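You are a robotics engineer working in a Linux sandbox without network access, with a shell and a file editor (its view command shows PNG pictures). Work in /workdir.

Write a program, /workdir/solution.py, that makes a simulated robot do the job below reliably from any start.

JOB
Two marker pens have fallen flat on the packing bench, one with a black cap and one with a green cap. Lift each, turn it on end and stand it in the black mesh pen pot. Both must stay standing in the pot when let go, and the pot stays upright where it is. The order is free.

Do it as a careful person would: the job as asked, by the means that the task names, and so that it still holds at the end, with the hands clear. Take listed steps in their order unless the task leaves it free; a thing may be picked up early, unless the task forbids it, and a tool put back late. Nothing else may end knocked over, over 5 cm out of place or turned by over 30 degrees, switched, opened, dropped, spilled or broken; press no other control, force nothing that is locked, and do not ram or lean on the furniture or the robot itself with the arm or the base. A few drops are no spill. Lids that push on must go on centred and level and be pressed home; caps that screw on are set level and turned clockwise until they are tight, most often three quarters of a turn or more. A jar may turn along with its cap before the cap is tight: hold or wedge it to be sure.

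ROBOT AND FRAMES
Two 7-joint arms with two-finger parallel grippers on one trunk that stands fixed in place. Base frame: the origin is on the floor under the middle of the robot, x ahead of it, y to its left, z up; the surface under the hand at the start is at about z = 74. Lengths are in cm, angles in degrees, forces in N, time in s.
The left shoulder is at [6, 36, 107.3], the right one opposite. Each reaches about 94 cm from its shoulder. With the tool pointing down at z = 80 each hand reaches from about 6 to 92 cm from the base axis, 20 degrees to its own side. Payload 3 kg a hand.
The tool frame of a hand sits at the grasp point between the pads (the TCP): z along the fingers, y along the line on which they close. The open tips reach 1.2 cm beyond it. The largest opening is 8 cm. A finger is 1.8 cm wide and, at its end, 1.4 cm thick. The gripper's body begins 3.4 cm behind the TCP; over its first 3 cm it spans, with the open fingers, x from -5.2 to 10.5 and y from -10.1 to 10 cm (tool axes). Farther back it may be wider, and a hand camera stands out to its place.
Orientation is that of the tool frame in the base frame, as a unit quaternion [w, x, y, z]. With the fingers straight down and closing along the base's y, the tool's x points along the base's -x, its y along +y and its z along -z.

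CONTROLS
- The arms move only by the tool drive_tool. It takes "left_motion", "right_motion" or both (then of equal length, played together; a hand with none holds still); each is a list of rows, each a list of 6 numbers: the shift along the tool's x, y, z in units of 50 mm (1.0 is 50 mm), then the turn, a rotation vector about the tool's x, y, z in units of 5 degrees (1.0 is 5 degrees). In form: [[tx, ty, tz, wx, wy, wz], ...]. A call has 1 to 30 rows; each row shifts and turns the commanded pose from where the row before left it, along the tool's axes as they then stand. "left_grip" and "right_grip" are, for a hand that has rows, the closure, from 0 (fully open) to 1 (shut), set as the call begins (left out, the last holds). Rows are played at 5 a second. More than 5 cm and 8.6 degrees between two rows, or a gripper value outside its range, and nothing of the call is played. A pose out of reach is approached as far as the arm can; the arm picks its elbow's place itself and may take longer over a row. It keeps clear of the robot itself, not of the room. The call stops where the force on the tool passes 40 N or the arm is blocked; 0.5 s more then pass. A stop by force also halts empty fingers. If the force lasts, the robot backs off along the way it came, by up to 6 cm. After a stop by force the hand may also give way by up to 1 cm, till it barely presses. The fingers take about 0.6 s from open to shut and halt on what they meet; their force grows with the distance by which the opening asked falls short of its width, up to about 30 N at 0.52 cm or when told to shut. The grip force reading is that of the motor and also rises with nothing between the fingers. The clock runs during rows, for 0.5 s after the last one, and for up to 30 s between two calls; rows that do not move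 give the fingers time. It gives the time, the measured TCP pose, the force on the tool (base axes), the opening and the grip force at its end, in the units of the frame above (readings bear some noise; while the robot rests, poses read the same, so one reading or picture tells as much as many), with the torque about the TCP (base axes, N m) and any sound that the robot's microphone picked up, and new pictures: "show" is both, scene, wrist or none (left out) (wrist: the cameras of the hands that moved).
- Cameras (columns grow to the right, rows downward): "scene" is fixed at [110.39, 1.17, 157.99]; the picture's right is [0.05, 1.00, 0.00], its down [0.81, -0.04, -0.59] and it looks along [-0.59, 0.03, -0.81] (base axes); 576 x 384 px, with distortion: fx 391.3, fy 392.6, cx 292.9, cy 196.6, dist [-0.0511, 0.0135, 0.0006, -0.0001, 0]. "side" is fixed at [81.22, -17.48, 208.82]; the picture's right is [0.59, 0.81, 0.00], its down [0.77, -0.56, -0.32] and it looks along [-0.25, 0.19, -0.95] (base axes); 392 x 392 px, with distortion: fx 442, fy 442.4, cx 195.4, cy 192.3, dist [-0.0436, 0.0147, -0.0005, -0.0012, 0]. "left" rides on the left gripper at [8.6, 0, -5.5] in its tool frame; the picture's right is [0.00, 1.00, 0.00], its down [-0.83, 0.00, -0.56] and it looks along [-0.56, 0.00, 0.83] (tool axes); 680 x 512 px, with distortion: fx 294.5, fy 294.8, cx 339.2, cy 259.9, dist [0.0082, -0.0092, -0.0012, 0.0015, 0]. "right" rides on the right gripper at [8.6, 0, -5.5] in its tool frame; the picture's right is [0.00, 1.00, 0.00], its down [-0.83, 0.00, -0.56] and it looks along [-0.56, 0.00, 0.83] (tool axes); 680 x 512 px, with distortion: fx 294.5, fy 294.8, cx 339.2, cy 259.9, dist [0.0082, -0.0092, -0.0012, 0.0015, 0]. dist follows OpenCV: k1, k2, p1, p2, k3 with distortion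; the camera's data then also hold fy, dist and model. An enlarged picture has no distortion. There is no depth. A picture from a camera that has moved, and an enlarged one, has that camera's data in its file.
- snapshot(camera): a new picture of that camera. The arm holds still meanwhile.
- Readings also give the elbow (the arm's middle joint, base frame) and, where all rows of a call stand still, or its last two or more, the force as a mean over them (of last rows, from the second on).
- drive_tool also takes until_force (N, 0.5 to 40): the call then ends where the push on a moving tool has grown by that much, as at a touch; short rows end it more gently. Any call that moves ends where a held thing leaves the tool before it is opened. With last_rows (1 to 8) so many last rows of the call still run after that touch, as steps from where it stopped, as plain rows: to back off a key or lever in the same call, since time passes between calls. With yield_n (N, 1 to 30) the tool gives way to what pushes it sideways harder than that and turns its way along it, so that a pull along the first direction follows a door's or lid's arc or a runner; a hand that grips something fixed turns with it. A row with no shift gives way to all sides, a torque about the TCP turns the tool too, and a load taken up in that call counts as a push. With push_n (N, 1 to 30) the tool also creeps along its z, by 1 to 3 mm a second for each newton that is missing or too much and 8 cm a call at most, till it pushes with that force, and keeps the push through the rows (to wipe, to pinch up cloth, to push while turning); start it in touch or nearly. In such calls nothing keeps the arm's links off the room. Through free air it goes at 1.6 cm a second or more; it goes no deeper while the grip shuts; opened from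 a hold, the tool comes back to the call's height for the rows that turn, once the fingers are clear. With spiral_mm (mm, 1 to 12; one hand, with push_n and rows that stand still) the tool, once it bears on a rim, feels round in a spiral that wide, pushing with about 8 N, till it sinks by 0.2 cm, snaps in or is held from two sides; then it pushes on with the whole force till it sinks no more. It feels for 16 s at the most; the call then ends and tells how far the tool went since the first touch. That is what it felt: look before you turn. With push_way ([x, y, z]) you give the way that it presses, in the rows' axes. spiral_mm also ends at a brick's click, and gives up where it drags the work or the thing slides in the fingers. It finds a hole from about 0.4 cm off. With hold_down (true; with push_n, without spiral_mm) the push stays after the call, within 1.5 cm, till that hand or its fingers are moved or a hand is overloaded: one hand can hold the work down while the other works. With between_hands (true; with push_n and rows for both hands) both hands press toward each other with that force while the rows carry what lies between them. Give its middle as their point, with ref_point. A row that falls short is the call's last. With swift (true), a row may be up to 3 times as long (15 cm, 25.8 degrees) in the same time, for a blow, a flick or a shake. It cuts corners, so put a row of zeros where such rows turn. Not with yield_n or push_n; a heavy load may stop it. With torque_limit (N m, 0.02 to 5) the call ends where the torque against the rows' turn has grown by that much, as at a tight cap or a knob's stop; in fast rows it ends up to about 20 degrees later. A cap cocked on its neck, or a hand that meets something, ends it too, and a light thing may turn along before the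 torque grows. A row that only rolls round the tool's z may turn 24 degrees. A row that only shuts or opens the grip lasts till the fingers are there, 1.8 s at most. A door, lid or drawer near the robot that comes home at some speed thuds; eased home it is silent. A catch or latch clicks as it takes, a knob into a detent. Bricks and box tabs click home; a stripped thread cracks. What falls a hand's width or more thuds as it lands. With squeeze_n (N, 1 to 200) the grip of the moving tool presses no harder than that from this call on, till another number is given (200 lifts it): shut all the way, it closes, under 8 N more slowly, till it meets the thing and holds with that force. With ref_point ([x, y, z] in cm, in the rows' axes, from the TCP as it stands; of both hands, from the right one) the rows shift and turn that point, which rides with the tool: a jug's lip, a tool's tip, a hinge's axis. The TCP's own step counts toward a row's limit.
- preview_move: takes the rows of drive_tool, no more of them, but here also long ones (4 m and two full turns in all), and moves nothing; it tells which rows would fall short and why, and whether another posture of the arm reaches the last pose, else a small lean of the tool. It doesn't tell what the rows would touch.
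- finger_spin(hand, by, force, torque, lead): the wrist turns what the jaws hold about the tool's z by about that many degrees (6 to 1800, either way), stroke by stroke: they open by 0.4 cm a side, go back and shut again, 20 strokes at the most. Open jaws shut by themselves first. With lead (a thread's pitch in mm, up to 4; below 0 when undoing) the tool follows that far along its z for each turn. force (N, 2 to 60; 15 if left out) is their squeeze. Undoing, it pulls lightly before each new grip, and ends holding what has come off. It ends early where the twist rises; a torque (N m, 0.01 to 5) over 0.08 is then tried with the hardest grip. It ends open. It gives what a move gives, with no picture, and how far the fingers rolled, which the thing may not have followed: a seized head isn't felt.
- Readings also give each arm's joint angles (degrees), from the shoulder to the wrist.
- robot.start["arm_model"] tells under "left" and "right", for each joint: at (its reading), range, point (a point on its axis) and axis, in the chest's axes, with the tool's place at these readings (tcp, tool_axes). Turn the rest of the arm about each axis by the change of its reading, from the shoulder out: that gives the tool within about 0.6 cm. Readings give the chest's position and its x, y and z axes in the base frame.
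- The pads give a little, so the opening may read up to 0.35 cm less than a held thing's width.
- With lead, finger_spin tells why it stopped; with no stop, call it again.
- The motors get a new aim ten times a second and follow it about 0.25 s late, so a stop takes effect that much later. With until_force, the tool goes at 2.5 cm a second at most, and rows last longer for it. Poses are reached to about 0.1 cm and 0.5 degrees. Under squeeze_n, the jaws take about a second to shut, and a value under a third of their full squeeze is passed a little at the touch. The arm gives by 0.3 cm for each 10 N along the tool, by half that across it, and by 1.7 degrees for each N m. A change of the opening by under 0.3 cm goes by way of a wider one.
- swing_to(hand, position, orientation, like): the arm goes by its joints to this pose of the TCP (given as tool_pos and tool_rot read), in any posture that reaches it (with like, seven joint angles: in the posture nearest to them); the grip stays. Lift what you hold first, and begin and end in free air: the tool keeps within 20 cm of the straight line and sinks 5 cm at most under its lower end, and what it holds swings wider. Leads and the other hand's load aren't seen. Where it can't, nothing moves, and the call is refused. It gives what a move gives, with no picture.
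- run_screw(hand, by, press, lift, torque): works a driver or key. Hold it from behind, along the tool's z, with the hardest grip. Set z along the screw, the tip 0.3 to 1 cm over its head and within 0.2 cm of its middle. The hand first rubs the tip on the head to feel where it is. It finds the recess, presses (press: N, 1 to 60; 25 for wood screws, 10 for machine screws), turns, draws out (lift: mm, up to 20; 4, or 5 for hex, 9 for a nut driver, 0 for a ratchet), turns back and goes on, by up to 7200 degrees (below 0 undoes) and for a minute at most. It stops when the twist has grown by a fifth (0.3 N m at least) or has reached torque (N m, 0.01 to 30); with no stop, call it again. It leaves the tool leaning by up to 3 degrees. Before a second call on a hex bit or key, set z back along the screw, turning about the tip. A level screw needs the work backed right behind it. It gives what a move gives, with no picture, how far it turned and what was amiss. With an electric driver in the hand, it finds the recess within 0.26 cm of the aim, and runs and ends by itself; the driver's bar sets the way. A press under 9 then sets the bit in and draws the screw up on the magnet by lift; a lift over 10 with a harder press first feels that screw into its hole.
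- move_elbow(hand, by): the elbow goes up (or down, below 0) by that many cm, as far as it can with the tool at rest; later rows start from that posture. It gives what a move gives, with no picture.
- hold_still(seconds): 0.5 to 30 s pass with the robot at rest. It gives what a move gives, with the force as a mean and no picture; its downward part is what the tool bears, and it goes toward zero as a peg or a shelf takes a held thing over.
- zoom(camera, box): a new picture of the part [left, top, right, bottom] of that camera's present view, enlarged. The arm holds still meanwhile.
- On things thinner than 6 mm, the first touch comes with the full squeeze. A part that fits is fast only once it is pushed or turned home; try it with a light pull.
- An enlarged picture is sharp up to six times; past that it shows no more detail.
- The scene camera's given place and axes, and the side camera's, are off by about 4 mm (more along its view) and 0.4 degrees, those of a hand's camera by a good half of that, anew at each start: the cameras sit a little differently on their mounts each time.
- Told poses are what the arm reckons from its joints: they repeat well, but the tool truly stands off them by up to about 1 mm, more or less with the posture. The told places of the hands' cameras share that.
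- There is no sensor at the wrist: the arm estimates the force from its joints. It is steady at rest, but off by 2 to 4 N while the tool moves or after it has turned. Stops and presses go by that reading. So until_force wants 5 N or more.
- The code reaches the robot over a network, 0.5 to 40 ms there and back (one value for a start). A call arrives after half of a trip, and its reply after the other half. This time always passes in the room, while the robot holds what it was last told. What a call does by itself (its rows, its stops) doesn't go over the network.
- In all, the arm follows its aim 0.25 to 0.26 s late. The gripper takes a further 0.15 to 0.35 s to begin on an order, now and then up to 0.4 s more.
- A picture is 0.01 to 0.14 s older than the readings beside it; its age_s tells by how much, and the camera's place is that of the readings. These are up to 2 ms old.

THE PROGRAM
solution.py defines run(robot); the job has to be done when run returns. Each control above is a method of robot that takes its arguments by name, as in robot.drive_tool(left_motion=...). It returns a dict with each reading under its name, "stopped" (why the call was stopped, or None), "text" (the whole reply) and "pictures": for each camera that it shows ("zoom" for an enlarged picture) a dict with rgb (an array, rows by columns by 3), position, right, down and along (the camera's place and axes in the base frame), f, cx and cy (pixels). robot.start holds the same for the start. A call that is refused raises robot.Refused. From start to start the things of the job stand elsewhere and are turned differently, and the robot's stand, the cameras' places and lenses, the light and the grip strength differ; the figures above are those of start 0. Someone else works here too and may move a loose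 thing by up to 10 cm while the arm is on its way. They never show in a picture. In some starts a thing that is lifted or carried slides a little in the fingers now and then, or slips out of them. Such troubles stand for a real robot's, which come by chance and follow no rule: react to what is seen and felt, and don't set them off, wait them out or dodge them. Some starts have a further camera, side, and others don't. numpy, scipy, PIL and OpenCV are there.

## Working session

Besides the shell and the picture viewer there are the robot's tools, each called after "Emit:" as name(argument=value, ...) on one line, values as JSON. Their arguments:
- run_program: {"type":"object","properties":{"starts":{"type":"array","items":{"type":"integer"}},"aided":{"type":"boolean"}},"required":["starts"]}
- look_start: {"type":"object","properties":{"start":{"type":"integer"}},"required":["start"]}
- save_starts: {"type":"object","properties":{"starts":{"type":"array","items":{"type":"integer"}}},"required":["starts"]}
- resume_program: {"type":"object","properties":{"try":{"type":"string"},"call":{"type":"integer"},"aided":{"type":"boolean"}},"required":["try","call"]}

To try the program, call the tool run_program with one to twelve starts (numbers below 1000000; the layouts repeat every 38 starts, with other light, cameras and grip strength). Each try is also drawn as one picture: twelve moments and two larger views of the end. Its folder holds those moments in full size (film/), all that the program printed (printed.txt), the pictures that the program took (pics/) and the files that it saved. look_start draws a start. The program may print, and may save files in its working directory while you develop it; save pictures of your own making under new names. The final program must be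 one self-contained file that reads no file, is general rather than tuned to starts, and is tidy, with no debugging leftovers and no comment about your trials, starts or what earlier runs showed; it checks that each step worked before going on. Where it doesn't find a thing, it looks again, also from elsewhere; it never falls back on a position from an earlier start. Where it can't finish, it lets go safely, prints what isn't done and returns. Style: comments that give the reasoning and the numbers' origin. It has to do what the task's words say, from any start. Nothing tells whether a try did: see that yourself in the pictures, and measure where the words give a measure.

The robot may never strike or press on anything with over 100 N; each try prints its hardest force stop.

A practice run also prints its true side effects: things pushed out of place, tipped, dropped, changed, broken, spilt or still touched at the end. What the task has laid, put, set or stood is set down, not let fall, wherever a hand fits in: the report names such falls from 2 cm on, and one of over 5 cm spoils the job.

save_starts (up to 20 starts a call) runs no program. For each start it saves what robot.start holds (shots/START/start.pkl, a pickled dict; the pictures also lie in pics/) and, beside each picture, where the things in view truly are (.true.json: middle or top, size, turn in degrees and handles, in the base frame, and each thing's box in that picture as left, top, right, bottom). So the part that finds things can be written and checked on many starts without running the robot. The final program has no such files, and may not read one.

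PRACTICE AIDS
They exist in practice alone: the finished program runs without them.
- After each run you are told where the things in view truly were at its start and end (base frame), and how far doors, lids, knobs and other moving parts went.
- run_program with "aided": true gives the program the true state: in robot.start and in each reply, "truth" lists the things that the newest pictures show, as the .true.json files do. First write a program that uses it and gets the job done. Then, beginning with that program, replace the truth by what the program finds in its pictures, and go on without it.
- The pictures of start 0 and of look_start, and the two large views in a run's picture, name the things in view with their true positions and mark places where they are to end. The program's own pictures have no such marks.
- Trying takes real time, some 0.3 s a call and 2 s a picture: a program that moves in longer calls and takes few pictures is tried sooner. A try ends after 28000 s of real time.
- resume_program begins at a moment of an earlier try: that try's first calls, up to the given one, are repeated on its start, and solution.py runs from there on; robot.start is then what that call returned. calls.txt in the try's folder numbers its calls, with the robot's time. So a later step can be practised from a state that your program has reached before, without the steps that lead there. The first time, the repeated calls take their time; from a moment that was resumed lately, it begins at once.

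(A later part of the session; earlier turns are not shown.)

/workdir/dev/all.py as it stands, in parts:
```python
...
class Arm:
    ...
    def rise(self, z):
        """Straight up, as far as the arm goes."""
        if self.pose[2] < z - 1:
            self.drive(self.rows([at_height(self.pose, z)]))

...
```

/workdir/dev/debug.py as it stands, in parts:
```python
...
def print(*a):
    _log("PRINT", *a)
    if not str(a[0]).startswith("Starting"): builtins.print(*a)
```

```bash
cd /workdir; cat dev/src/*.py > /tmp/sol.py; awk 'length>120{print FILENAME": "FNR": "length}' /tmp/sol.py; python -m pyflakes /tmp/sol.py 2>&1 | head; python - <<'EOF'
import re,ast
s=open('/tmp/sol.py').read(); t=ast.parse(s)
names=set()
for n in ast.walk(t):
    if isinstance(n,(ast.FunctionDef,ast.ClassDef)): names.add(n.name)
    if isinstance(n,ast.Name) and isinstance(n.ctx,ast.Store): names.add(n.id)
    if isinstance(n,ast.Attribute) and isinstance(n.ctx,ast.Store): names.add(n.attr)
    if isinstance(n,ast.alias): names.add(n.asname or n.name)
    if isinstance(n,ast.arg): names.add(n.arg)
used={n.id for n in ast.walk(t) if isinstance(n,ast.Name) and isinstance(n.ctx,ast.Load)}|{n.attr for n in ast.walk(t) if isinstance(n,ast.Attribute) and isinstance(n.ctx,ast.Load)}
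print(names-used)
EOF
cat dev/src/b_view.py dev/src/c_find.py
```

```text
python3.13: No module named pyflakes
{'__init__', 'run', '_'}
# ------------------------------------------------------------------ pictures

class View:
    """A picture with its camera; what it shows is read off at points in space."""

    def __init__(self, picture):
        self.position = np.array(picture["position"], float)
        self.axes = np.array([picture["right"], picture["down"], picture["along"]], float)
        self.focal = picture["f"], picture.get("fy", picture["f"])
        self.centre = picture["cx"], picture["cy"]
        self.distortion = [float(k) for k in picture.get("dist", np.zeros(5))]
        self.rgb = np.asarray(picture["rgb"], np.float32) / 255
        self.open = np.ones(self.rgb.shape[:2], np.float32)     # 0 where something known hides the rest
        self._maps = {}

    def altered(self, **parts):
        view = copy(self)
        vars(view).update(parts, _maps={})
        return view

    def without(self, *solids):
        """This view with all left out that the convex hulls of some sets of points cover."""
        mask = self.open.copy()
        for solid in solids:
            if np.all((solid - self.position) @ self.axes[2] > 0):
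                cv2.fillConvexPoly(mask, cv2.convexHull(self.project(solid).round().astype(np.int32)), 0)
        return self.altered(open=mask)

    def through_mesh(self):
        """This view without thin dark lines: the pot's wires are some 2 pixels wide, a pen's plug 7."""
        return self.altered(rgb=cv2.morphologyEx(self.rgb, cv2.MORPH_CLOSE,
                                                 cv2.getStructuringElement(cv2.MORPH_ELLIPSE, (5, 5))))

    def grey(self, blur):
        """Red and blue alone, which make the green cap as dark as the black one."""
        return cv2.GaussianBlur((self.rgb[..., 0] + self.rgb[..., 2]) / 2, (0, 0), blur)

    def project(self, points):
        local = ((points - self.position).reshape(-1, 3) @ self.axes.T).astype(np.float32)
        depth = np.maximum(local[:, 2], 1e-3)
        # Clipping keeps the lens polynomial from folding far points back into the picture.
        x, y = np.clip(local[:, 0] / depth, -1.5, 1.5), np.clip(local[:, 1] / depth, -1.5, 1.5)
        k1, k2, p1, p2, k3 = self.distortion
        r2 = x * x + y * y
        stretch = 1 + r2 * (k1 + r2 * (k2 + r2 * k3)) + 2 * (p1 * y + p2 * x)
        pixels = np.stack([(x * stretch + p2 * r2) * self.focal[0] + self.centre[0],
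                           (y * stretch + p1 * r2) * self.focal[1] + self.centre[1]], -1)
        return pixels.astype(np.float32).reshape(*np.shape(points)[:-1], 2)

    def on_level(self, points, z):
        """Where the lines of sight through the points reach a height."""
        rays = points - self.position
        return self.position + rays * ((z - self.position[2]) / rays[:, 2])[:, None]

    @staticmethod
    def sample(image, pixels):
        """The image's channels at pixels of any shape; zero outside the picture."""
        count, width = pixels.size // 2, 4096       # OpenCV takes at most 32767 rows or columns
        padded = np.zeros(((count // width + 1) * width, 2), np.float32)
        padded[:count] = pixels.reshape(-1, 2)
        values = cv2.remap(image, padded.reshape(-1, width, 2), None, cv2.INTER_LINEAR)
        return values.reshape(len(padded), -1)[:count].reshape(*pixels.shape[:-1], values.size // len(padded))

    def tones(self, points):
        """Lightness and greenness at the points, and whether each is in sight."""
        if "tones" not in self._maps:
            # Logarithms turn shade and colour cast into offsets, which drop out of differences.
            light = np.log(self.grey(0.6) + 0.04)
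            green = np.log(cv2.GaussianBlur(self.rgb[..., 1], (0, 0), 0.6) + 0.04) - light
            self._maps["tones"] = np.dstack([light, green, self.open])
        light, green, seen = np.moveaxis(self.sample(self._maps["tones"], self.project(points)), -1, 0)
        return light, green, seen > 0.99

    def edges(self, points, tangents, outwards, blur):
        """How steeply the picture brightens outwards across an outline, less
        its slope along the outline, so that grain and mesh count for nothing."""
        if blur not in self._maps:
            gain = self.open * (blur + 1) / (self.grey(3 * blur + 3) + 0.1)
            self._maps[blur] = np.dstack(np.gradient(self.grey(blur))[::-1]) * gain[..., None]
        pixels = self.project(points)
        along = unit(self.project(points + 0.05 * tangents) - pixels)
        across = along[..., ::-1] * np.float32([1, -1])
        across *= np.sign(((self.project(points + 0.05 * outwards) - pixels) * across).sum(-1, keepdims=True))
        slope = self.sample(self._maps[blur], pixels)
        rise = (slope * across).sum(-1)
        return np.sign(rise) * np.maximum(np.abs(rise) - np.abs((slope * along).sum(-1)), 0)


def mean_where(values, seen):
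    return (values * seen).sum(-1) / np.maximum(seen.sum(-1), 1e-6)


def climb(score, start, spread, rounds=8, count=160):
    """Cross-entropy search: draw around the best so far, keep the best eighth, repeat."""
    random = np.random.default_rng(0)
    best, shape = np.array(start, float), np.diag(np.square(spread))
    for _ in range(rounds):
        guesses = np.r_[[best], random.multivariate_normal(best, shape, count)]
        elite = guesses[np.argsort(-score(guesses))[:count // 8]]
        shape = 0.1 * shape + 0.9 * (elite - best).T @ (elite - best) / len(elite)
        best = np.average(elite, axis=0, weights=np.arange(len(elite), 0, -1) ** 2)
    return best


def edge_points(views, middle, known):
    """Places in space of the sharp edges round a point, by stereo between
    views of one hand's camera. Each edge in the last view gets the height at
    which the other views show the same edge. Known solids are left out."""
    cell, level = 0.12, BENCH + 5       # about one pixel, on a plane half as high as the things
    ticks = np.arange(-25, 25, cell)    # half a pen, the hand, and some to spare
    plan = (grid(ticks, ticks, [0]) + at_height(middle, level)).reshape(len(ticks), len(ticks), 3)
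    slopes = []
    for view in views:
        light, _, seen = view.tones(plan)
        seen = cv2.erode(seen.astype(np.float32), np.ones((11, 11)))
        slopes.append(np.dstack(np.gradient(cv2.GaussianBlur(light, (0, 0), 1.0))) * seen[..., None])

    def local(a, b):
        return cv2.blur(a[..., 0] * b[..., 0] + a[..., 1] * b[..., 1], (7, 7))

    own = slopes[-1]
    own_energy = local(own, own)
    heights = BENCH + np.arange(-1.2, 15.0, 0.3)
    matches = np.zeros((len(heights), *own_energy.shape), np.float32)
    for match, z in zip(matches, heights):
        for view, slope in zip(views[:-1], slopes[:-1]):
            # Between level planes, parallax is a shift and a scale, which two cells fix.
            cells = (view.on_level(views[-1].on_level(plan[0, :2], z), level) - plan[0, 0]) / cell
            scale = cells[1, 1] - cells[0, 1]
            other = cv2.warpAffine(slope, np.array([[scale, 0, cells[0, 1]], [0, scale, cells[0, 0]]]), match.shape,
                                   flags=cv2.INTER_LINEAR | cv2.WARP_INVERSE_MAP)
            # Steel changes its brightness with the viewpoint, so a change of contrast counts only in part.
            energy = local(other, other)
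            perfect = 0.7 * np.sqrt(np.abs(own_energy * energy)) + 0.3 * (own_energy + energy) / 2
            likeness = local(own, other) / (perfect + 1e-5)
            # A view in which the edge is hidden, or stands before something else, has no veto.
            match += np.maximum(likeness, 0.3) / (len(views) - 1)
    steepness = norm(own)
    crest = steepness > np.maximum(0.6 * cv2.dilate(steepness, np.ones((7, 7))), 0.015)    # grain slopes less
    sharp = steepness > 1.25 * norm(cv2.GaussianBlur(own, (0, 0), 2.5))     # a shadow's edge is soft already
    keep = crest & sharp & (matches.max(0) > 0.68) & views[-1].without(*known).tones(plan)[2]
    points = views[-1].on_level(plan[keep], heights[matches.argmax(0)[keep]])
    # Stray matches stand alone, while a true edge has dozens of points to the centimetre.
    points = points[cKDTree(points).query_ball_point(points, 1.0, return_length=True) >= 20]
    return np.unique(np.round(points / 0.4), axis=0) * 0.4


# ------------------------------------------------------------- finding a pen

def pen_frame(view, middle, axis):
    """For pens seen from a camera: the way to the camera and the way across,
    both square to the axis, and the camera's distance from the axis."""
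    to_eye = view.position - middle
    to_eye = to_eye - (to_eye * axis).sum(-1, keepdims=True) * axis
    facing = unit(to_eye)
    return facing, np.cross(axis, facing), np.maximum(norm(to_eye), 1.5)


def in_frame(coefficients, *directions):
    """Points or vectors given by their parts along three directions, for each of many frames."""
    return coefficients @ np.stack(directions, 1)


# Spots on and round a pen as (along, across, towards the camera). Those on it
# keep off the middle line, where the print and the highlight are.
PEN_SPOTS = {
    "barrel": grid([-5.3, -3.8, -0.5, 1.1], [-0.35, 0.35], [0.75]),
    "cap": grid([2.4, 4.2, 6.0], [-0.35, 0.35], [0.75]),
    "plug": grid([-6.35], [-0.3, 0.3], [0.75]),
    "round": np.r_[grid([2.8, 5.6, -6.3], [-2.1, 2.1], [0]), [[8.2, 0, 0], [-8.2, 0, 0]]],
}


def pen_pattern(colour, view, middle, axis):
    """How well each of many pens matches the picture's tones, up to 1: a dark
    plug, a white barrel and a dark cap of the right colour, with room round them."""
    facing, across, _ = pen_frame(view, middle, axis)
    light, green, seen = {}, {}, {}
    for part, spots in PEN_SPOTS.items():
        light[part], green[part], seen[part] = view.tones(middle[:, None] + in_frame(spots, axis, across, facing))

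    def share(part, difference, enough):
        return mean_where(np.clip(difference / enough, -1, 1), seen[part])

    white, ink = (mean_where(light[part], seen[part])[:, None] for part in ("barrel", "cap"))
    # Against the barrel, a green cap is greener by about 0.7 and a black one by 0.
    tint = green["cap"] - mean_where(green["barrel"], seen["barrel"])[:, None] - 0.22
    tests = np.array([share("barrel", light["barrel"] - ink, 0.8),
                      share("cap", white - light["cap"], 0.8),
                      share("plug", white - light["plug"], 0.5) + 0.6 * ~seen["plug"].any(1),
                      share("cap", tint if colour == "green" else -tint, 0.12),
                      0.5 + 0.5 * share("round", np.abs(light["round"] - ink) - 0.3, 0.3)])
    return (tests.mean(0) + tests.min(0)) / 2 * (seen["cap"].any(1) & seen["barrel"].any(1))


def standing_pattern(colour, view, middle, axis):
    """The same for pens in the pot. Much of them may be hidden, but never the
    upper end, which must show as a patch of ink among lighter things."""
    tops = (middle + (PEN_HALF - 0.4) * axis * np.sign(axis[:, 2:]))[:, None]
    ring = heading(np.arange(0, 360, 30))[:, :2] @ view.axes[:2]
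    light, green, seen = view.tones(tops + 0.45 * ring[::2])
    light_round, green_round = np.median(view.tones(tops + 1.25 * ring)[:2], axis=2, keepdims=True)
    tint = green - green_round
    ink = tint / 0.3 if colour == "green" else (light_round - light) / 0.6 * (tint < 0.2)
    return 0.6 * (np.clip(ink, 0, 1) * seen).mean(1) ** 2 + 0.4 * np.maximum(pen_pattern(colour, view, middle, axis), 0)


def pen_outline(view, middle, axis, blur):
    """How sharply the picture shows each pen's flanks, colour changes and ends."""
    facing, across, distance = pen_frame(view, middle, axis)
    stations, hands = grid(np.linspace(-6.4, 5.4, 12), [-1, 1]).T
    radius = np.where(stations < CAP_START, BARREL_R, CAP_R)
    graze = radius / distance[:, None]      # from near by, the flanks seen lie short of the widest place
    outwards = in_frame(np.stack([0 * graze, hands * np.sqrt(1 - graze ** 2), graze], -1), axis, across, facing)
    points = middle[:, None] + stations[:, None] * axis[:, None] + radius[:, None] * outwards
    flanks = np.abs(view.edges(points, axis[:, None], outwards, blur))

    rings = []
    turns = np.radians([-45, -22, 0, 22, 45])[:, None]
    eye_along = ((view.position - middle) * axis).sum(-1)
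    for station, radius, is_end in ((PLUG_END, BARREL_R, False), (CAP_START, BARREL_R, False),
                                    (-PEN_HALF, BARREL_R, True), (PEN_HALF, CAP_TIP_R, True)):
        # Where an end's face is in sight, its far half forms the outline.
        half = np.where(is_end & (eye_along / station > 1), -1, 1)[:, None, None] * facing[:, None]
        points = (middle + station * axis)[:, None] + radius * (np.cos(turns) * half + np.sin(turns) * across[:, None])
        rise = view.edges(points, np.cos(turns) * across[:, None] - np.sin(turns) * half,
                          -np.sign(station) * axis[:, None], blur)
        rings.append(np.abs(rise) if is_end else np.maximum(rise, 0))
    # The root lets many fair edges outweigh a few strong ones.
    return np.sqrt(np.concatenate([flanks, *rings], 1)).mean(1)


def pen_score(view, middle, axis, pattern, blur):
    """About 1 for a pen in plain sight: half for its outline and half for its tones."""
    return pen_outline(view, middle, axis, blur) + 0.5 * pattern(view, middle, axis)


def fit_pen(views, pattern, pen, spread, blurs=(3.0, 1.0)):
    """Refine a pen's place; also returns its score. The spread is how far off it
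    may be: along, across and upwards in cm, then sideways and upwards in degrees."""
    level = unit(np.cross(pen.axis, views[-1].position - pen.middle if abs(pen.axis[2]) > 0.5 else UP))
    frame = np.array([pen.axis, level, np.cross(level, pen.axis)])

    def unpack(x):
        return pen.middle + x[:, :3] @ frame, unit(pen.axis + np.radians(x[:, 3:]) @ frame[1:])

    def score(x, blur):
        # The views that show the pen best count most; in others it may be hidden or end on.
        scores = np.sort([pen_score(view, *unpack(x), pattern, blur) for view in views], 0)
        return np.average(scores, axis=0, weights=np.arange(1, len(views) + 1) ** 2)

    best, spread = np.zeros(5), np.array(spread, float)
    for blur in blurs:
        best = climb(lambda x: score(x, blur), best, spread)
        spread = spread * 0.4
    middle, axis = unpack(best[None])
    return Pen(middle[0], axis[0]), score(best[None], blurs[-1])[0]


def pens_at(views, places, axes):
    """The middles and axes of the pens worth a closer look, of all whose cap
    begins at one of the places and points along one of the axes."""
    # Where white barrel meets dark cap there is a strong step in lightness.
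    step = 0
    for view in views:
        light, _, seen = view.tones(places[:, None] + grid([-0.6, 0, 0.6], [-0.6, 0, 0.6]) @ view.axes[:2])
        step = step + (np.ptp(light, axis=1) > 0.6) * seen.all(1) - 0.4 * seen.all(1)
    places = places[step > 0]
    # Three dark and three white spots down the pen weed out nearly all the rest.
    stations = np.array([-6.4, 2.7, 5.6, -5.0, -2.2, 0.8]) - CAP_START
    rough = np.zeros((len(axes), len(places)), np.float32)
    for view in views:
        skin = places + 0.7 * unit(view.position - places)
        for total, axis in zip(rough, axes):
            light, _, seen = view.tones(skin + stations[:, None, None] * axis)
            white = light[3:].min(0)
            total += np.clip(white - light[1:3].max(0), 0, 0.8) * (1 + np.clip(white - light[0], 0, 0.5)) * seen.all(0)
    rough *= places[:, 2] - CAP_START * axes[:, 2:] - PEN_HALF * np.abs(axes[:, 2:]) > BENCH - 0.3
    axis, place = np.unravel_index(np.argsort(-rough, None)[:20000], rough.shape)
    return places[place] - CAP_START * axes[axis], axes[axis]


def pens_in_pot(pot):
    """The middles and axes of all the ways in which a pen can stand in the pot."""
    spots = grid(np.arange(-3, 3.1, 0.5), np.arange(-3, 3.1, 0.5), [0])
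    spots = spots[norm(spots) < POT_INNER_R - 0.5] + np.r_[pot, 0]
    foot, at_rim = np.repeat(spots + POT_FLOOR * UP, len(spots), 0), np.tile(spots + POT_RIM * UP, (len(spots), 1))
    upwards = unit(at_rim - foot)
    middle = foot + PEN_HALF * upwards + CAP_R * norm(upwards[:, :2])[:, None] * UP     # it leans on its foot's edge
    return np.r_[middle, middle], np.r_[upwards, -upwards]


def search_pen(views, pattern, middle, axis, wanted):
    """The likeliest few of many pens, each unlike the others."""
    score = sum(np.maximum(pattern(view, middle, axis), 0) ** 3 for view in views)
    found = []
    while len(found) < wanted and np.any(score > 0.1):
        found.append(Pen(middle[score.argmax()], axis[score.argmax()]))
        score[norm(middle - found[-1].middle) + PEN_HALF * norm(axis - found[-1].axis) < 3] = 0
    return found


def directions(step):
    """Directions all round, about a step apart."""
    count = int(41253 / step ** 2)      # square degrees in a sphere, spread by the golden angle
    return heading(137.508 * np.arange(count), np.degrees(np.arcsin(np.linspace(-1, 1, count))))


CENTRED = 8.0                               # pictures of a place show well what is this near to it
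LEVEL = heading(np.arange(0, 360, 7.5))
# Outline and tones must both agree for these scores. The bar is highest where
# most places are tried, and lower in the pot or in the one place that is expected.
SURE_LOOSE, SURE_STANDING, SURE_EXPECTED = 0.75, 0.6, 0.6


def stands_in(pen, pot):
    """Whether a pen's foot is on the pot's floor and its top over the rim."""
    foot, top = pen.ends()
    return pot is not None and norm(foot[:2] - pot) < POT_INNER_R and foot[2] < POT_FLOOR + 2 and top[2] > POT_RIM


def can_be(pen, pot, others):
    """Whether a pen keeps out of the bench, the pot's wall and other pens, within the error of a fit."""
    shaft = pen.shaft()
    under_rim = shaft[shaft[:, 2] < POT_RIM - 0.5]
    in_wall = pot is not None and np.any(np.abs(norm(under_rim[:, :2] - pot) - POT_R) < 0.3)
    in_other = any(norm(shaft[:, None] - other.shaft()).min() < 1.0 for other in others)
    return shaft[:, 2].min() > BENCH - 0.4 and not in_wall and not in_other


def see_pen(views, colour, place, pot, others, anyhow):
    """The pen of a colour near a place, or None: flat on the bench or standing
    in the pot, or failing that, if asked, lying anyhow on anything."""
    def sightings(views, pattern, pens, sure):
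        pattern = partial(pattern, colour)
        fits = [fit_pen(views, pattern, pen, [0.3, 0.4, 0.4, 3, 3]) for pen in search_pen(views, pattern, *pens, 3)]
        return [(score - sure, pen) for pen, score in fits if score > sure and can_be(pen, pot, others)]

    def loose(heights, axes):
        ticks = np.arange(-16, 16, 0.6)     # well past the 10 cm by which a pen may be moved, in thirds of its width
        places = grid(ticks, ticks, heights) + np.r_[place, BENCH]
        return sightings(views, pen_pattern, pens_at(views, places, axes), SURE_LOOSE)

    found = loose([CAP_R], LEVEL)
    if pot is not None and norm(pot - place) < CENTRED:
        in_pot = sightings([view.through_mesh() for view in views], standing_pattern, pens_in_pot(pot), SURE_STANDING)
        found += [(margin, pen) for margin, pen in in_pot if stands_in(pen, pot)]
    if anyhow and not found:
        found = loose(np.arange(1, 11.2, 0.7), directions(9))
    if not found:
        return None
    pen = max(found, key=lambda sighting: sighting[0])[1]
    if pen.ends()[1][2] > BENCH + CAP_R + 0.8:
        return pen
    # It lies flat, and the bench's height is known better than the pictures tell it.
    return Pen(views[-1].on_level(pen.middle[None], BENCH + CAP_R)[0], heading(bearing(pen.axis)))


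def fit_held_pen(view, pose, colour, held):
    """Where a pen sits in the fingers now (tool axes), and its score. It may have
    slid and swung between the pads; other shifts are mere errors of the grip."""
    away = unit(held.middle - held.axis * (held.middle @ held.axis))

    def unpack(x):
        turn = Rotation.from_rotvec(x[:, 1:2] * [0, 1, 0], degrees=True)
        return turn.apply(held.at(x[:, 0]) + x[:, 2:] @ [away, [0, 1, 0]]), turn.apply(held.axis)

    def score(x, blur):
        middle, axis = unpack(x)
        seen = pen_score(view, placed(middle, pose), axis @ axes_of(pose).T, partial(pen_pattern, colour), blur)
        # One picture tells little of depth, so small swings and errors are favoured.
        return seen - 0.01 * np.sqrt(np.hypot(x[:, 1], 2)) - 0.2 * norm(x[:, 2:]) ** 2

    def refined(x):
        for blur, spread in ((5.0, 0.2), (1.5, 0.08)):
            x = climb(partial(score, blur=blur), x, spread * np.array([1, 12, 1, 1]))
        return x

    # The likeliest of all slides is refined for each of several ranges of swing.
    slides = np.arange(-3.6, 3.7, 0.3)
    ranges = (grid(slides, np.arange(*swings, 3), [0], [0]) for swings in pairwise([-90, -30, -6, 9, 33]))
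    fits = np.array([refined(guesses[score(guesses, 5.0).argmax()]) for guesses in ranges])
    scores = score(fits, 1.5)
    return Pen(*(part[scores.argmax()] for part in unpack(fits))), scores.max()


# ----------------------------------------------------------- finding the pot

SURE_POT = 0.27         # a clean edge scores about 0.5, so over half of the outline must show


def pot_pattern(view, centres):
    """How well a pot at each place matches the picture's tones, up to 1: a dark
    rim round a lighter mouth, over a dark floor, with lighter ground on both sides."""
    centres = np.c_[centres, np.zeros(len(centres))]
    near = unit((view.position - centres) * [1, 1, 0])

    def ring(radius, z, turns):
        """Lightness round the pot; turn 0 is nearest to the camera."""
        spots = radius * heading(turns) + z * UP
        return view.tones(centres[:, None] + in_frame(spots, near, np.cross(UP, near), UP + 0 * near))[::2]

    def darker(inner, outer, enough):
        seen = inner[1] & outer[1]
        return mean_where(np.clip((outer[0] - inner[0]) / enough, -1, 1), seen) * (seen.mean(1) > 0.4)

    far, front = np.linspace(80, 280, 11), np.linspace(-90, 90, 7)
    rim = ring(3.85, POT_RIM - 0.2, far)
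    tests = np.array([darker(rim, ring(4.9, POT_RIM + 0.3, far), 0.6),
                      darker(rim, ring(2.7, POT_RIM - 0.7, far), 0.3),
                      darker(ring(3.0, POT_FLOOR, front), ring(5.2, BENCH, front), 0.6)])
    return (tests.mean(0) + tests.min(0)) / 2


def pot_outline(view, centres, blur):
    """How sharply the picture shows the edges of the rim and the foot of a pot at each place."""
    centres = np.c_[centres, np.zeros(len(centres))]
    near = bearing(view.position - centres.mean(0))
    far, front = np.linspace(80, 280, 24), np.linspace(-70, 70, 12)
    rises = []
    for radius, z, turns, outwards in ((POT_R, POT_RIM - 0.1, far, 1),
                                       (POT_INNER_R, POT_RIM - RIM_BAND, far[3:-3:2], -1),
                                       (POT_INNER_R, POT_RIM - 0.1, front, -1),
                                       (POT_R, POT_RIM - RIM_BAND, front, 1),
                                       (POT_R - 0.1, BENCH + 0.1, front, 1)):
        spokes = heading(near + turns)
        points = centres[:, None] + radius * spokes + z * UP
        rises.append(view.edges(points, np.cross(UP, spokes), outwards * spokes, blur))
    return np.sqrt(np.maximum(np.concatenate(rises, 1), 0)).mean(1)


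def fit_pot(views, centre, spread, blurs=(3.0, 1.0)):
    """Refine the pot's place; also returns how sharply the views show it there."""
    def score(centres, blur):
        return np.mean([pot_outline(view, centres, blur) for view in views], 0)

    for blur in blurs:
        centre = climb(lambda x: score(x, blur), centre, [spread, spread], rounds=4, count=64)
        spread *= 0.4
    return centre, score(centre[None], blurs[-1])[0]


def search_pot(views, places, wanted):
    """The likeliest few of the places."""
    score = sum(np.maximum(pot_pattern(view, places), 0) ** 3 for view in views)
    found = []
    while len(found) < wanted and np.any(score > 0.05):
        found.append(places[score.argmax()])
        score[norm(places - found[-1]) < 5] = 0
    return found
```

Emit:
run_program(starts=[19,24,27,29,3,9,14,22], aided=true)

```text
start 19: the program ran to its end; ended at 399 s after 253 calls; force stops 0; side effects: none; picture: runs/031_start19/film.png
truly, at the start (base frame, cm): marker pen middle [80.3, 10.7, 74.9], turned -174.0 degrees; pot of pens top [80.5, -23.4, 74.4], turned 157.0 degrees; marker pen middle [80.5, -12.4, 74.9], turned -11.0 degrees; pen pot middle [80.5, -23.4, 78.9], turned 157.0 degrees; small box lid middle [70.9, 52.6, 79.5], turned to -0.0 degrees (shut 0.0, open 125.0); tare button middle [65.5, -62.0, 77.7], slid to -0.0 (shut 0.0, open 0.3); small box middle [73.1, 52.5, 77.5], turned -92.0 degrees
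truly, at the end (base frame, cm): marker pen middle [80.4, -23.6, 81.1], turned 10.0 degrees; pot of pens top [80.5, -23.4, 74.4], turned 157.0 degrees; marker pen middle [82.4, -23.3, 81.1], turned 10.0 degrees; tare button middle [65.5, -62.0, 77.7], slid to -0.0 (shut 0.0, open 0.3); small box lid middle [70.9, 52.6, 79.5], turned to -0.0 degrees (shut 0.0, open 125.0); small box middle [73.1, 52.5, 77.5], turned -92.0 degrees
truly, parts that move: small box lid turns from 0 (shut) to 125 (open) degrees: -0 at the start, -0 to -0 on the way, -0 at the end; tare button slides from 0 (shut) to 3 (open) mm: -0 at the start, -0 to -0 on the way, -0 at the end
Both pens stand in the pot.

start 24: the program ran to its end; ended at 324 s after 228 calls; force stops 0; side effects: none; picture: runs/031_start24/film.png
truly, at the start (base frame, cm): marker pen middle [64.8, 36.5, 74.9], turned 16.0 degrees; pot of pens top [80.4, 2.4, 74.4], turned 122.0 degrees; marker pen middle [91.1, -20.2, 74.9], turned 42.0 degrees; pen pot middle [80.4, 2.4, 78.9], turned 122.0 degrees
truly, at the end (base frame, cm): marker pen middle [78.2, 2.4, 81.1], turned 150.0 degrees; pot of pens top [80.4, 2.4, 74.4], turned 122.0 degrees; marker pen middle [82.3, 3.3, 81.1], turned -153.0 degrees
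truly, parts that move: tare button slides from 0 (shut) to 3 (open) mm: -0 at the start, -0 to -0 on the way, -0 at the end; small box lid turns from 0 (shut) to 125 (open) degrees: -0 at the start, -0 to -0 on the way, -0 at the end
Both pens stand in the pot.

start 27: the program ran to its end; ended at 201 s after 126 calls; force stops 0; side effects: none; picture: runs/031_start27/film.png
truly, at the start (base frame, cm): marker pen middle [94.5, 22.6, 74.9], turned -5.0 degrees; pot of pens top [86.9, -20.3, 74.4], turned 115.0 degrees; marker pen middle [49.3, -32.0, 74.9], turned 78.0 degrees; tare button middle [75.5, -57.0, 77.7], slid to -0.0 (shut 0.0, open 0.3); pen pot middle [86.9, -20.3, 78.9], turned 115.0 degrees
truly, at the end (base frame, cm): marker pen middle [84.9, -21.2, 81.1], turned 15.0 degrees; pot of pens top [86.9, -20.3, 74.4], turned 115.0 degrees; marker pen middle [88.9, -19.8, 81.1], turned -171.0 degrees
truly, parts that move: tare button slides from 0 (shut) to 3 (open) mm: -0 at the start, -0 to -0 on the way, -0 at the end; small box lid turns from 0 (shut) to 125 (open) degrees: -0 at the start, -0 to -0 on the way, -0 at the end; emergency stop slides from 0 (shut) to 8 (open) mm: 0 at the start, 0 to 0 on the way, 0 at the end
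Both pens stand in the pot.

start 29: the program ran to its end; ended at 313 s after 171 calls; force stops 0; side effects: none; picture: runs/031_start29/film.png
truly, at the start (base frame, cm): marker pen middle [62.5, 36.6, 74.9], turned -27.0 degrees; pot of pens top [78.3, 22.0, 74.4], turned -63.0 degrees; marker pen middle [87.1, -28.5, 74.9], turned -179.0 degrees; pen pot middle [78.3, 22.0, 78.9], turned -63.0 degrees; tare button middle [70.5, -57.0, 77.7], slid to -0.0 (shut 0.0, open 0.3)
truly, at the end (base frame, cm): marker pen middle [76.1, 22.2, 81.1], turned -6.0 degrees; pot of pens top [78.3, 22.0, 74.4], turned -63.0 degrees; marker pen middle [80.4, 21.7, 81.1], turned 171.0 degrees; tare button middle [70.5, -57.0, 77.7], slid to -0.0 (shut 0.0, open 0.3); small box lid middle [75.9, 57.6, 79.5], turned to -0.0 degrees (shut 0.0, open 125.0)
truly, parts that move: tare button slides from 0 (shut) to 3 (open) mm: -0 at the start, -0 to -0 on the way, -0 at the end; small box lid turns from 0 (shut) to 125 (open) degrees: -0 at the start, -0 to -0 on the way, -0 at the end
Both pens stand in the pot.

start 3: the program ran to its end; ended at 144 s after 92 calls; force stops 0; side effects: none; picture: runs/031_start3/film.png
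truly, at the start (base frame, cm): marker pen middle [72.3, -17.8, 74.9], turned -82.0 degrees; pot of pens top [82.1, -30.1, 74.4], turned 165.0 degrees; marker pen middle [54.8, -43.2, 74.9], turned -135.0 degrees; tare button middle [70.5, -62.0, 77.7], slid to -0.0 (shut 0.0, open 0.3); small box lid middle [75.9, 34.7, 79.5], turned to -0.0 degrees (shut 0.0, open 125.0); small box middle [78.0, 34.6, 77.5], turned -92.0 degrees; pen pot middle [82.1, -30.1, 78.9], turned 165.0 degrees
truly, at the end (base frame, cm): marker pen middle [84.1, -29.5, 81.1], turned -158.0 degrees; pot of pens top [82.1, -30.1, 74.4], turned 165.0 degrees; marker pen middle [80.0, -30.3, 81.1], turned 8.0 degrees; tare button middle [70.5, -62.0, 77.7], slid to -0.0 (shut 0.0, open 0.3)
truly, parts that move: tare button slides from 0 (shut) to 3 (open) mm: -0 at the start, -0 to -0 on the way, -0 at the end; small box lid turns from 0 (shut) to 125 (open) degrees: -0 at the start, -0 to -0 on the way, -0 at the end
Both pens stand in the pot.

start 9: the program ran to its end; ended at 181 s after 121 calls; force stops 0; side effects: none; picture: runs/031_start9/film.png
truly, at the start (base frame, cm): marker pen middle [46.6, 7.4, 74.9], turned 155.0 degrees; pot of pens top [85.6, 6.8, 74.4], turned -71.0 degrees; marker pen middle [52.6, -24.0, 74.9], turned 4.0 degrees; tare button middle [65.5, -32.0, 77.7], slid to -0.0 (shut 0.0, open 0.3); pen pot middle [85.6, 6.8, 78.9], turned -71.0 degrees
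truly, at the end (base frame, cm): marker pen middle [83.5, 6.9, 81.1], turned -24.0 degrees; pot of pens top [85.6, 6.8, 74.4], turned -71.0 degrees; marker pen middle [85.7, 6.9, 81.1], turned -23.0 degrees; tare button middle [65.5, -32.0, 77.7], slid to -0.0 (shut 0.0, open 0.3); small box lid middle [70.9, 66.0, 79.5], turned to -0.0 degrees (shut 0.0, open 125.0)
truly, parts that move: tare button slides from 0 (shut) to 3 (open) mm: -0 at the start, -0 to -0 on the way, -0 at the end; small box lid turns from 0 (shut) to 125 (open) degrees: -0 at the start, -0 to -0 on the way, -0 at the end
Both pens stand in the pot.

start 14: the program ran to its end; ended at 186 s after 119 calls; force stops 0; side effects: none; picture: runs/031_start14/film.png
truly, at the start (base frame, cm): marker pen middle [40.5, 23.9, 74.9], turned 104.0 degrees; pot of pens top [84.2, -21.4, 74.4], turned 8.0 degrees; marker pen middle [69.4, -19.2, 74.9], turned -155.0 degrees; tare button middle [65.5, -62.0, 77.7], slid to -0.0 (shut 0.0, open 0.3); pen pot middle [84.2, -21.4, 78.9], turned 8.0 degrees; parcel scale middle [81.7, -54.5, 77.0], turned -90.0 degrees
truly, at the end (base frame, cm): marker pen middle [82.1, -21.7, 81.1], turned 5.0 degrees; pot of pens top [84.2, -21.4, 74.4], turned 8.0 degrees; marker pen middle [86.2, -21.0, 81.1], turned -172.0 degrees; tare button middle [65.5, -62.0, 77.7], slid to -0.0 (shut 0.0, open 0.3); small box lid middle [70.9, 52.6, 79.5], turned to -0.0 degrees (shut 0.0, open 125.0); small box middle [73.1, 52.5, 77.5], turned -92.0 degrees
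truly, parts that move: tare button slides from 0 (shut) to 3 (open) mm: -0 at the start, -0 to -0 on the way, -0 at the end; small box lid turns from 0 (shut) to 125 (open) degrees: -0 at the start, -0 to -0 on the way, -0 at the end
Both pens stand in the pot.

start 22: the program ran to its end; ended at 255 s after 163 calls; force stops 0; side effects: none; picture: runs/031_start22/film.png
truly, at the start (base frame, cm): marker pen middle [85.5, 17.4, 74.9], turned 101.0 degrees; pot of pens top [89.6, -15.1, 74.4], turned -175.0 degrees; marker pen middle [70.4, 6.0, 74.9], turned -83.0 degrees; relay box middle [74.0, 76.0, 76.0], turned -82.0 degrees; sensor box middle [72.5, 89.0, 75.5], turned -96.0 degrees; small box lid middle [75.9, 57.6, 79.5], turned to -0.0 degrees (shut 0.0, open 125.0); small box middle [78.1, 57.5, 77.5], turned -92.0 degrees
truly, at the end (base frame, cm): marker pen middle [89.8, -14.5, 80.6], turned 31.0 degrees; pot of pens top [89.6, -15.1, 74.4], turned -175.0 degrees; marker pen middle [91.8, -15.2, 81.1], turned 170.0 degrees; tare button middle [70.5, -57.0, 77.7], slid to -0.0 (shut 0.0, open 0.3); small box lid middle [75.9, 57.6, 79.5], turned to -0.0 degrees (shut 0.0, open 125.0)
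truly, parts that move: small box lid turns from 0 (shut) to 125 (open) degrees: -0 at the start, -0 to -0 on the way, -0 at the end; tare button slides from 0 (shut) to 3 (open) mm: -0 at the start, -0 to -0 on the way, -0 at the end
Both pens stand in the pot.
```

```bash
cd /workdir; python dev/brief.py '031*' | cut -c1-260; for s in 19 22 9; do grep "survey ->" runs/031_start$s/log.txt | tail -1 | cut -c1-330; done
```

```text
031_start3 s s s R s R s OK
031_start9 s s s L moved s s R s L s OK
031_start14 s s s R(-33,4.3) moved s s R(-33,4.3) s R s OK
031_start19 s s s R slip@carry s R slip@carry s s R(-33,4.3) slip@carry s s R(-33,4.3) slip@carry s R(-33,4.3) slip@carry s R(-33,4.3) slip@carry s R slip@carry s R s R s OK
031_start22 s s R moved s R slip@carry s R s s L-relay(-25,4.3) s L-relay(-25,4.3) s R s OK
031_start24 s s s R-relay(16,8.0) s R-relay(-25,8.0) moved s R-relay(16,4.3) touch@lay s R slip@carry s s R s L(-33,4.3) slip@carry s s L slip@carry s s L s OK
031_start27 s s s R s L-relay(-33,4.3) s L-relay(-33,4.3) s R s OK
031_start29 s s NOPLAN SLIDE s NOPLAN SLIDE s R(-33,4.0) slip@carry s L slip@carry s L s s L s OK
 390.7   survey -> None [5.8s] #13 pot [ 80.46 -23.53] greenPen([ 82.69 -23.47  80.94] yaw13 rise75) blackPen([ 80.4  -23.56  81.07] yaw9 rise72) standing ['green', 'black'] || mar[80.4, -23.6, 81.1]y10t72 mar[82.4, -23.3, 81.1]y10t78 pen[80.5, -23.4, 78.9]y157t0
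 246.5   survey -> None [5.9s] #8 pot [ 89.48 -15.21] greenPen([ 91.67 -15.15  81.15] yaw170 rise-77) blackPen([ 89.74 -14.55  80.59] yaw32 rise59) standing ['green', 'black'] || mar[89.8, -14.5, 80.6]y31t65 mar[91.8, -15.2, 81.1]y170t100 pen[89.6, -15.1, 78.9]y-175t0
 172.4   survey -> None [5.9s] #6 pot [85.53  6.84] greenPen([85.66  7.26 81.57] yaw158 rise86) blackPen([83.56  6.82 81.26] yaw6 rise-89) standing ['green', 'black'] || mar[83.5, 6.9, 81.1]y-24t90 mar[85.7, 6.9, 81.1]y-23t90 pen[85.6, 6.8, 78.9]y-71t0
```

View /workdir/runs/031_start22/film.png

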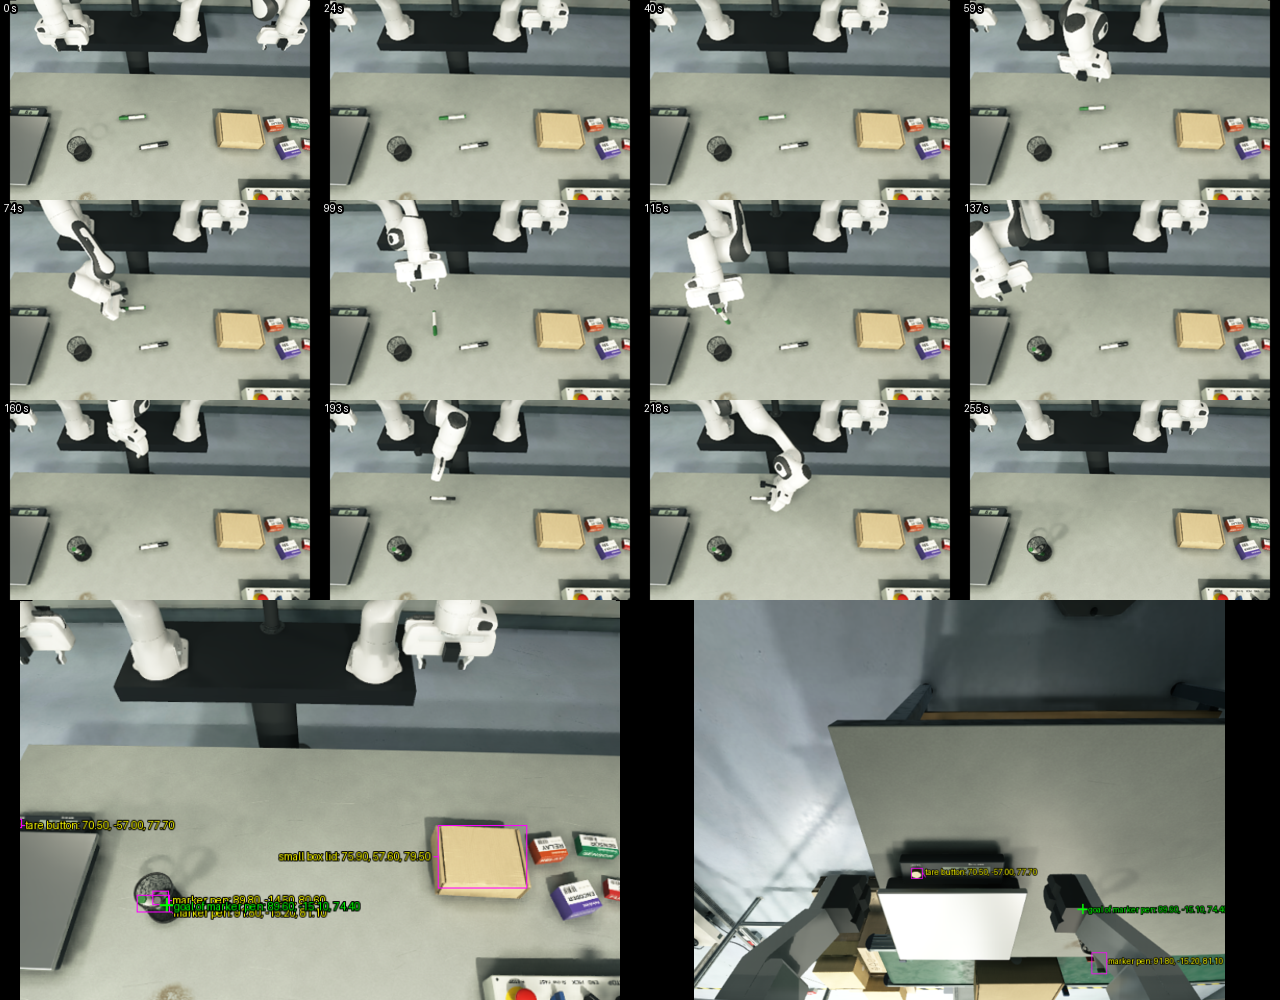

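```bash
cd /workdir; tail -32 runs/031_start22/log.txt | cut -c1-260 | head -18; echo; grep -B2 "held thing left" runs/031_start19/log.txt | grep -E "drive" | cut -c1-220; cat dev/slip.py
```

```text
 224.7     fit_held_pen  -> (Pen([ 2.42 -0.03  3.75] yaw180 rise-44), 0.93) [0.2s] 
 224.7     fit_pot  -> ([ 89.47 -15.17], 0.48) [0.0s] 
 224.7     pose_in_pot  -> [ 87.3  -15.71  85.84  13.99  42.05   0.  ] [0.5s] 
 227.8       . drive r 9 [87.73, -15.72, 89.83] q [18, 53, -4, 80, 13, 4, -10] gap 1.79 28.9 F [-2.0, -3.3, 3.4]  
 230.1       . drive r 5 [87.21, -15.66, 85.82] q [18, 57, -4, 79, 13, 2, -10] gap 1.79 29.1 F [0.7, 0.7, -1.0]  
 231.5       . drive r 1 [87.21, -15.66, 85.82] q [18, 57, -4, 79, 13, 2, -10] gap 3.01 0.1 F [0.4, 0.8, -0.8]  
 232.8       . drive r 4 [84.32, -16.38, 89.78] q [18, 47, -3, 91, 13, 0, -10] gap 3.01 0.0 F [-0.6, 0.1, 0.6]  
 232.8 > find black
 232.8   > survey [ 89.49 -15.2 ] black
 233.7       . drive r 2 [84.34, -16.46, 98.01] q [21, 39, -7, 93, 14, 7, -10] gap 3.01 0.0 F [-0.1, 1.7, -0.2]  
 235.7       . swing r 0 [78.64, -33.24, 101.0] q [-3, 31, 4, 85, 11, 57, -64] gap 3.01 0.1 F [0.5, 0.2, -1.4]  
 237.0       . drive r 1 [78.65, -33.25, 101.05] q [-3, 31, 4, 85, 11, 58, -64] gap 8.0 0.1 F [0.6, 0.4, -1.1]  
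 240.1       . drive r 13 [71.56, -4.17, 100.85] q [39, 32, -13, 84, -4, 57, 62] gap 8.0 0.0 F [0.7, 0.2, 0.8]  
 241.9       . drive r 6 [67.49, -14.8, 101.04] q [29, 16, -9, 111, -3, 42, 23] gap 8.0 0.1 F [-0.6, 0.4, 0.9]  
 243.4       . drive r 5 [75.3, -22.96, 101.01] q [20, 25, -10, 98, 2, 46, 11] gap 8.0 0.0 F [0.7, -0.2, -0.6]  
 245.1       . drive r 6 [75.66, -6.89, 101.03] q [29, 34, -7, 82, -1, 53, 25] gap 8.0 0.0 F [0.4, 1.7, 0.0]  
 246.5       . drive r 4 [73.44, -14.92, 101.04] q [26, 25, -8, 97, -1, 46, 20] gap 8.0 0.1 F [1.1, 0.8, -0.8]  
 246.5     fit_pot  -> ([ 89.48 -15.21], 0.46) [0.2s] 

  65.7       . drive r 1 [76.14, -11.53, 75.71] q [47, 62, -35, 93, -44, -1, -88] gap 1.57 39.1 F [-0.1, 2.0, -1.0]  
  68.6       . drive r 28 [69.7, -9.37, 98.22] q [52, 26, -28, 107, -26, 35, -103] gap 0.0 30.5 F [0.4, 0.3, 0.0] stopped in row 12 (right hand): the held thing left the tool; the commanded pose is now the measured one t
  69.9       . drive r 4 [69.66, -9.31, 98.23] q [52, 26, -28, 107, -26, 34, -103] gap 0.0 31.0 F [-0.6, -0.3, -0.7]  
  95.8       . drive r 1 [69.31, -8.03, 75.64] q [56, 57, -39, 101, -66, 0, -61] gap 1.57 39.1 F [0.8, -0.3, 0.7]  
 101.2       . drive r 27 [70.05, -18.47, 100.51] q [36, 20, -25, 108, 32, 45, -66] gap 0.0 28.4 F [0.4, -4.2, 1.2] stopped in row 24 (right hand): the held thing left the tool; the commanded pose is now the measured one
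 102.5       . drive r 4 [70.0, -18.38, 100.48] q [36, 20, -25, 108, 32, 45, -66] gap 0.0 28.0 F [0.5, -5.1, 0.2]  
 135.6       . drive r 1 [68.48, -4.9, 75.72] q [35, 68, -4, 57, -21, 79, -41] gap 1.57 39.2 F [-1.0, -0.6, -0.2]  
 140.3       . drive r 23 [71.2, -25.16, 100.45] q [26, 15, -16, 117, 2, 27, 9] gap 0.0 29.9 F [0.7, -4.4, 0.5] stopped in row 21 (right hand): the held thing left the tool; the commanded pose is now the measured one thu
 141.6       . drive r 4 [71.2, -25.09, 100.49] q [26, 15, -16, 117, 2, 27, 9] gap 0.0 30.8 F [-0.5, -4.5, 1.0]  
 177.6       . drive r 1 [70.24, -18.49, 75.71] q [9, 48, 4, 115, -13, -16, -178] gap 1.71 39.2 F [-0.7, -0.6, -0.2]  
 179.5       . drive r 30 [63.43, -14.4, 85.98] q [19, 27, 1, 133, -3, -13, -178] gap 0.0 28.7 F [-0.1, -0.3, 0.1] stopped in row 7 (right hand): the held thing left the tool; the commanded pose is now the measured one 
 180.8       . drive r 4 [63.48, -14.51, 85.71] q [19, 28, 1, 133, -3, -13, -178] gap 0.0 28.9 F [0.5, -1.9, -0.4]  
 212.4       . drive r 1 [70.3, -18.06, 75.7] q [11, 48, 3, 115, -8, -15, -179] gap 1.71 39.0 F [-0.4, -0.3, 1.6]  
 214.3       . drive r 30 [63.48, -14.35, 85.92] q [20, 28, 1, 133, 2, -14, -182] gap 0.0 22.6 F [-1.9, 0.3, 1.3] stopped in row 7 (right hand): the held thing left the tool; the commanded pose is now the measured one 
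 215.7       . drive r 4 [63.55, -14.31, 85.62] q [20, 28, 1, 133, 2, -14, -182] gap 0.0 22.6 F [0.2, 0.4, -0.6]  
 248.6       . drive r 1 [68.76, -17.37, 75.73] q [16, 47, 0, 118, -6, -18, -177] gap 1.68 38.7 F [0.2, -0.8, -0.9]  
 254.0       . drive r 30 [69.73, -16.12, 100.48] q [48, 27, -38, 98, 29, 59, -79] gap 0.0 30.0 F [0.1, -2.6, -0.8] stopped in row 25 (right hand): the held thing left the tool; the commanded pose is now the measured one
 255.4       . drive r 4 [69.73, -16.07, 100.49] q [48, 27, -38, 98, 29, 59, -79] gap 0.0 30.5 F [0.4, -1.1, -1.1]  
 281.9       . drive r 1 [66.18, -14.63, 75.65] q [37, 51, -10, 93, -40, 56, -46] gap 1.68 39.2 F [-0.3, 0.0, -0.8]  
 286.2       . drive r 24 [68.16, -16.38, 100.52] q [25, 19, -9, 104, 6, 52, -31] gap 0.0 21.8 F [1.4, -5.1, -0.3] stopped in row 19 (right hand): the held thing left the tool; the commanded pose is now the measured one 
 287.6       . drive r 4 [68.14, -16.28, 100.5] q [25, 19, -9, 104, 6, 52, -31] gap 0.0 21.6 F [0.7, -3.9, 0.4]  
import pickle,sys,numpy as np
from scipy.spatial.transform import Rotation as Ro
np.set_printoptions(precision=1,suppress=True)
for r in sys.argv[1:]:
    print('==',r); prev=None; pp=None
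    for h,rows,a in pickle.load(open(f'runs/{r}/log.pkl','rb')):
        q=a[h+'_tool_rot'];R=Ro.from_quat(q[1:]+q[:1]).as_matrix();p=np.array(a[h+'_tool_pos'])
        pens=[t for t in a['truth'] if t['name']=='marker pen']
        t=min(pens,key=lambda t:np.linalg.norm(t['centre']-p)); c=R.T@(t['centre']-p)
        held=1<a[h+'_finger_gap']<2.5
        allp=np.array([t.get('centre',t.get('top')) for t in a['truth'] if t['name'] in('marker pen','pot of pens')])
        if a['stopped'] or (held and (prev is None or np.linalg.norm(c-prev)>0.25)):
            print(a['time_s'],p,'in tool',c,'z',t['centre'][2],t['yaw'],t['tilt'],'gap',a[h+'_finger_gap'],a[h+'_gripper_force'],(a['stopped'] or '')[:110],[ (k,v) for k,v in a.items() if 'sound' in k or 'hear' in k])
        elif not held and prev is None and pp is not None and np.abs(allp-pp).max()>1: print(a['time_s'],p,'MOVED',(allp-pp).tolist())
        prev=c if held else None; pp=allp
```

```bash
cd /workdir; python - <<'EOF'
import glob,re,numpy as np
rows=[]
for f in sorted(glob.glob('runs/*/log.txt')):
    L=open(f).read().splitlines()
    if not any('Both pens stand' in l for l in L): continue
    last=[l for l in L if 'survey ->' in l][-1]
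    r=re.findall(r'(green|black)Pen\(\[([^\]]*)\] yaw(-?\d+) rise(-?\d+)',last)
    tr=re.findall(r'mar\[([^\]]*)\]',last)
    col=[l for l in L if '> move_pen' in l][-1].split()[-1]
    held=[l for l in L if 'fit_held_pen' in l][-1]; pip=[l for l in L if 'pose_in_pot' in l][-1]
    hr=int(re.search(r'rise(-?\d+)',held)[1]); 
    try: p=[float(x) for x in re.search(r'\[([^\]]*)\]',pip)[1].split()]
    except: continue
    d={c:int(ri) for c,_,_,ri in r}
    if len(d)<2: continue
    rows.append((f.split('/')[1],round(90-abs(hr)-p[4]),d[col],[v for c,v in d.items() if c!=col][0],min([float(t.split(',')[2]) for t in tr] or [0])))
from collections import Counter
print(len(rows))
print(sorted(Counter((round((r[1]+2)/6)*6-2,'capup' if r[2]>0 else 'capdown',(90-abs(r[2]))//5*5) for r in rows).items()))
print([r for r in rows if abs(r[2])<68 or abs(r[3])<68])
EOF
```

```text
67
[((-2, 'capdown', 0), 2), ((-2, 'capup', 0), 5), ((4, 'capdown', 0), 24), ((4, 'capup', 0), 25), ((4, 'capup', 5), 3), ((4, 'capup', 15), 1), ((4, 'capup', 30), 1), ((10, 'capdown', 0), 1), ((10, 'capdown', 20), 1), ((10, 'capup', 0), 1), ((10, 'capup', 20), 1), ((10, 'capup', 25), 1), ((10, 'capup', 30), 1)]
[('008_start18', 7, -67, -74, 80.9), ('012_start43', -2, 89, 65, 80.9), ('013_start42', 10, 59, 76, 80.5), ('014_start11', 10, 63, -78, 80.8), ('031_start22', 4, 59, -77, 80.6)]
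```

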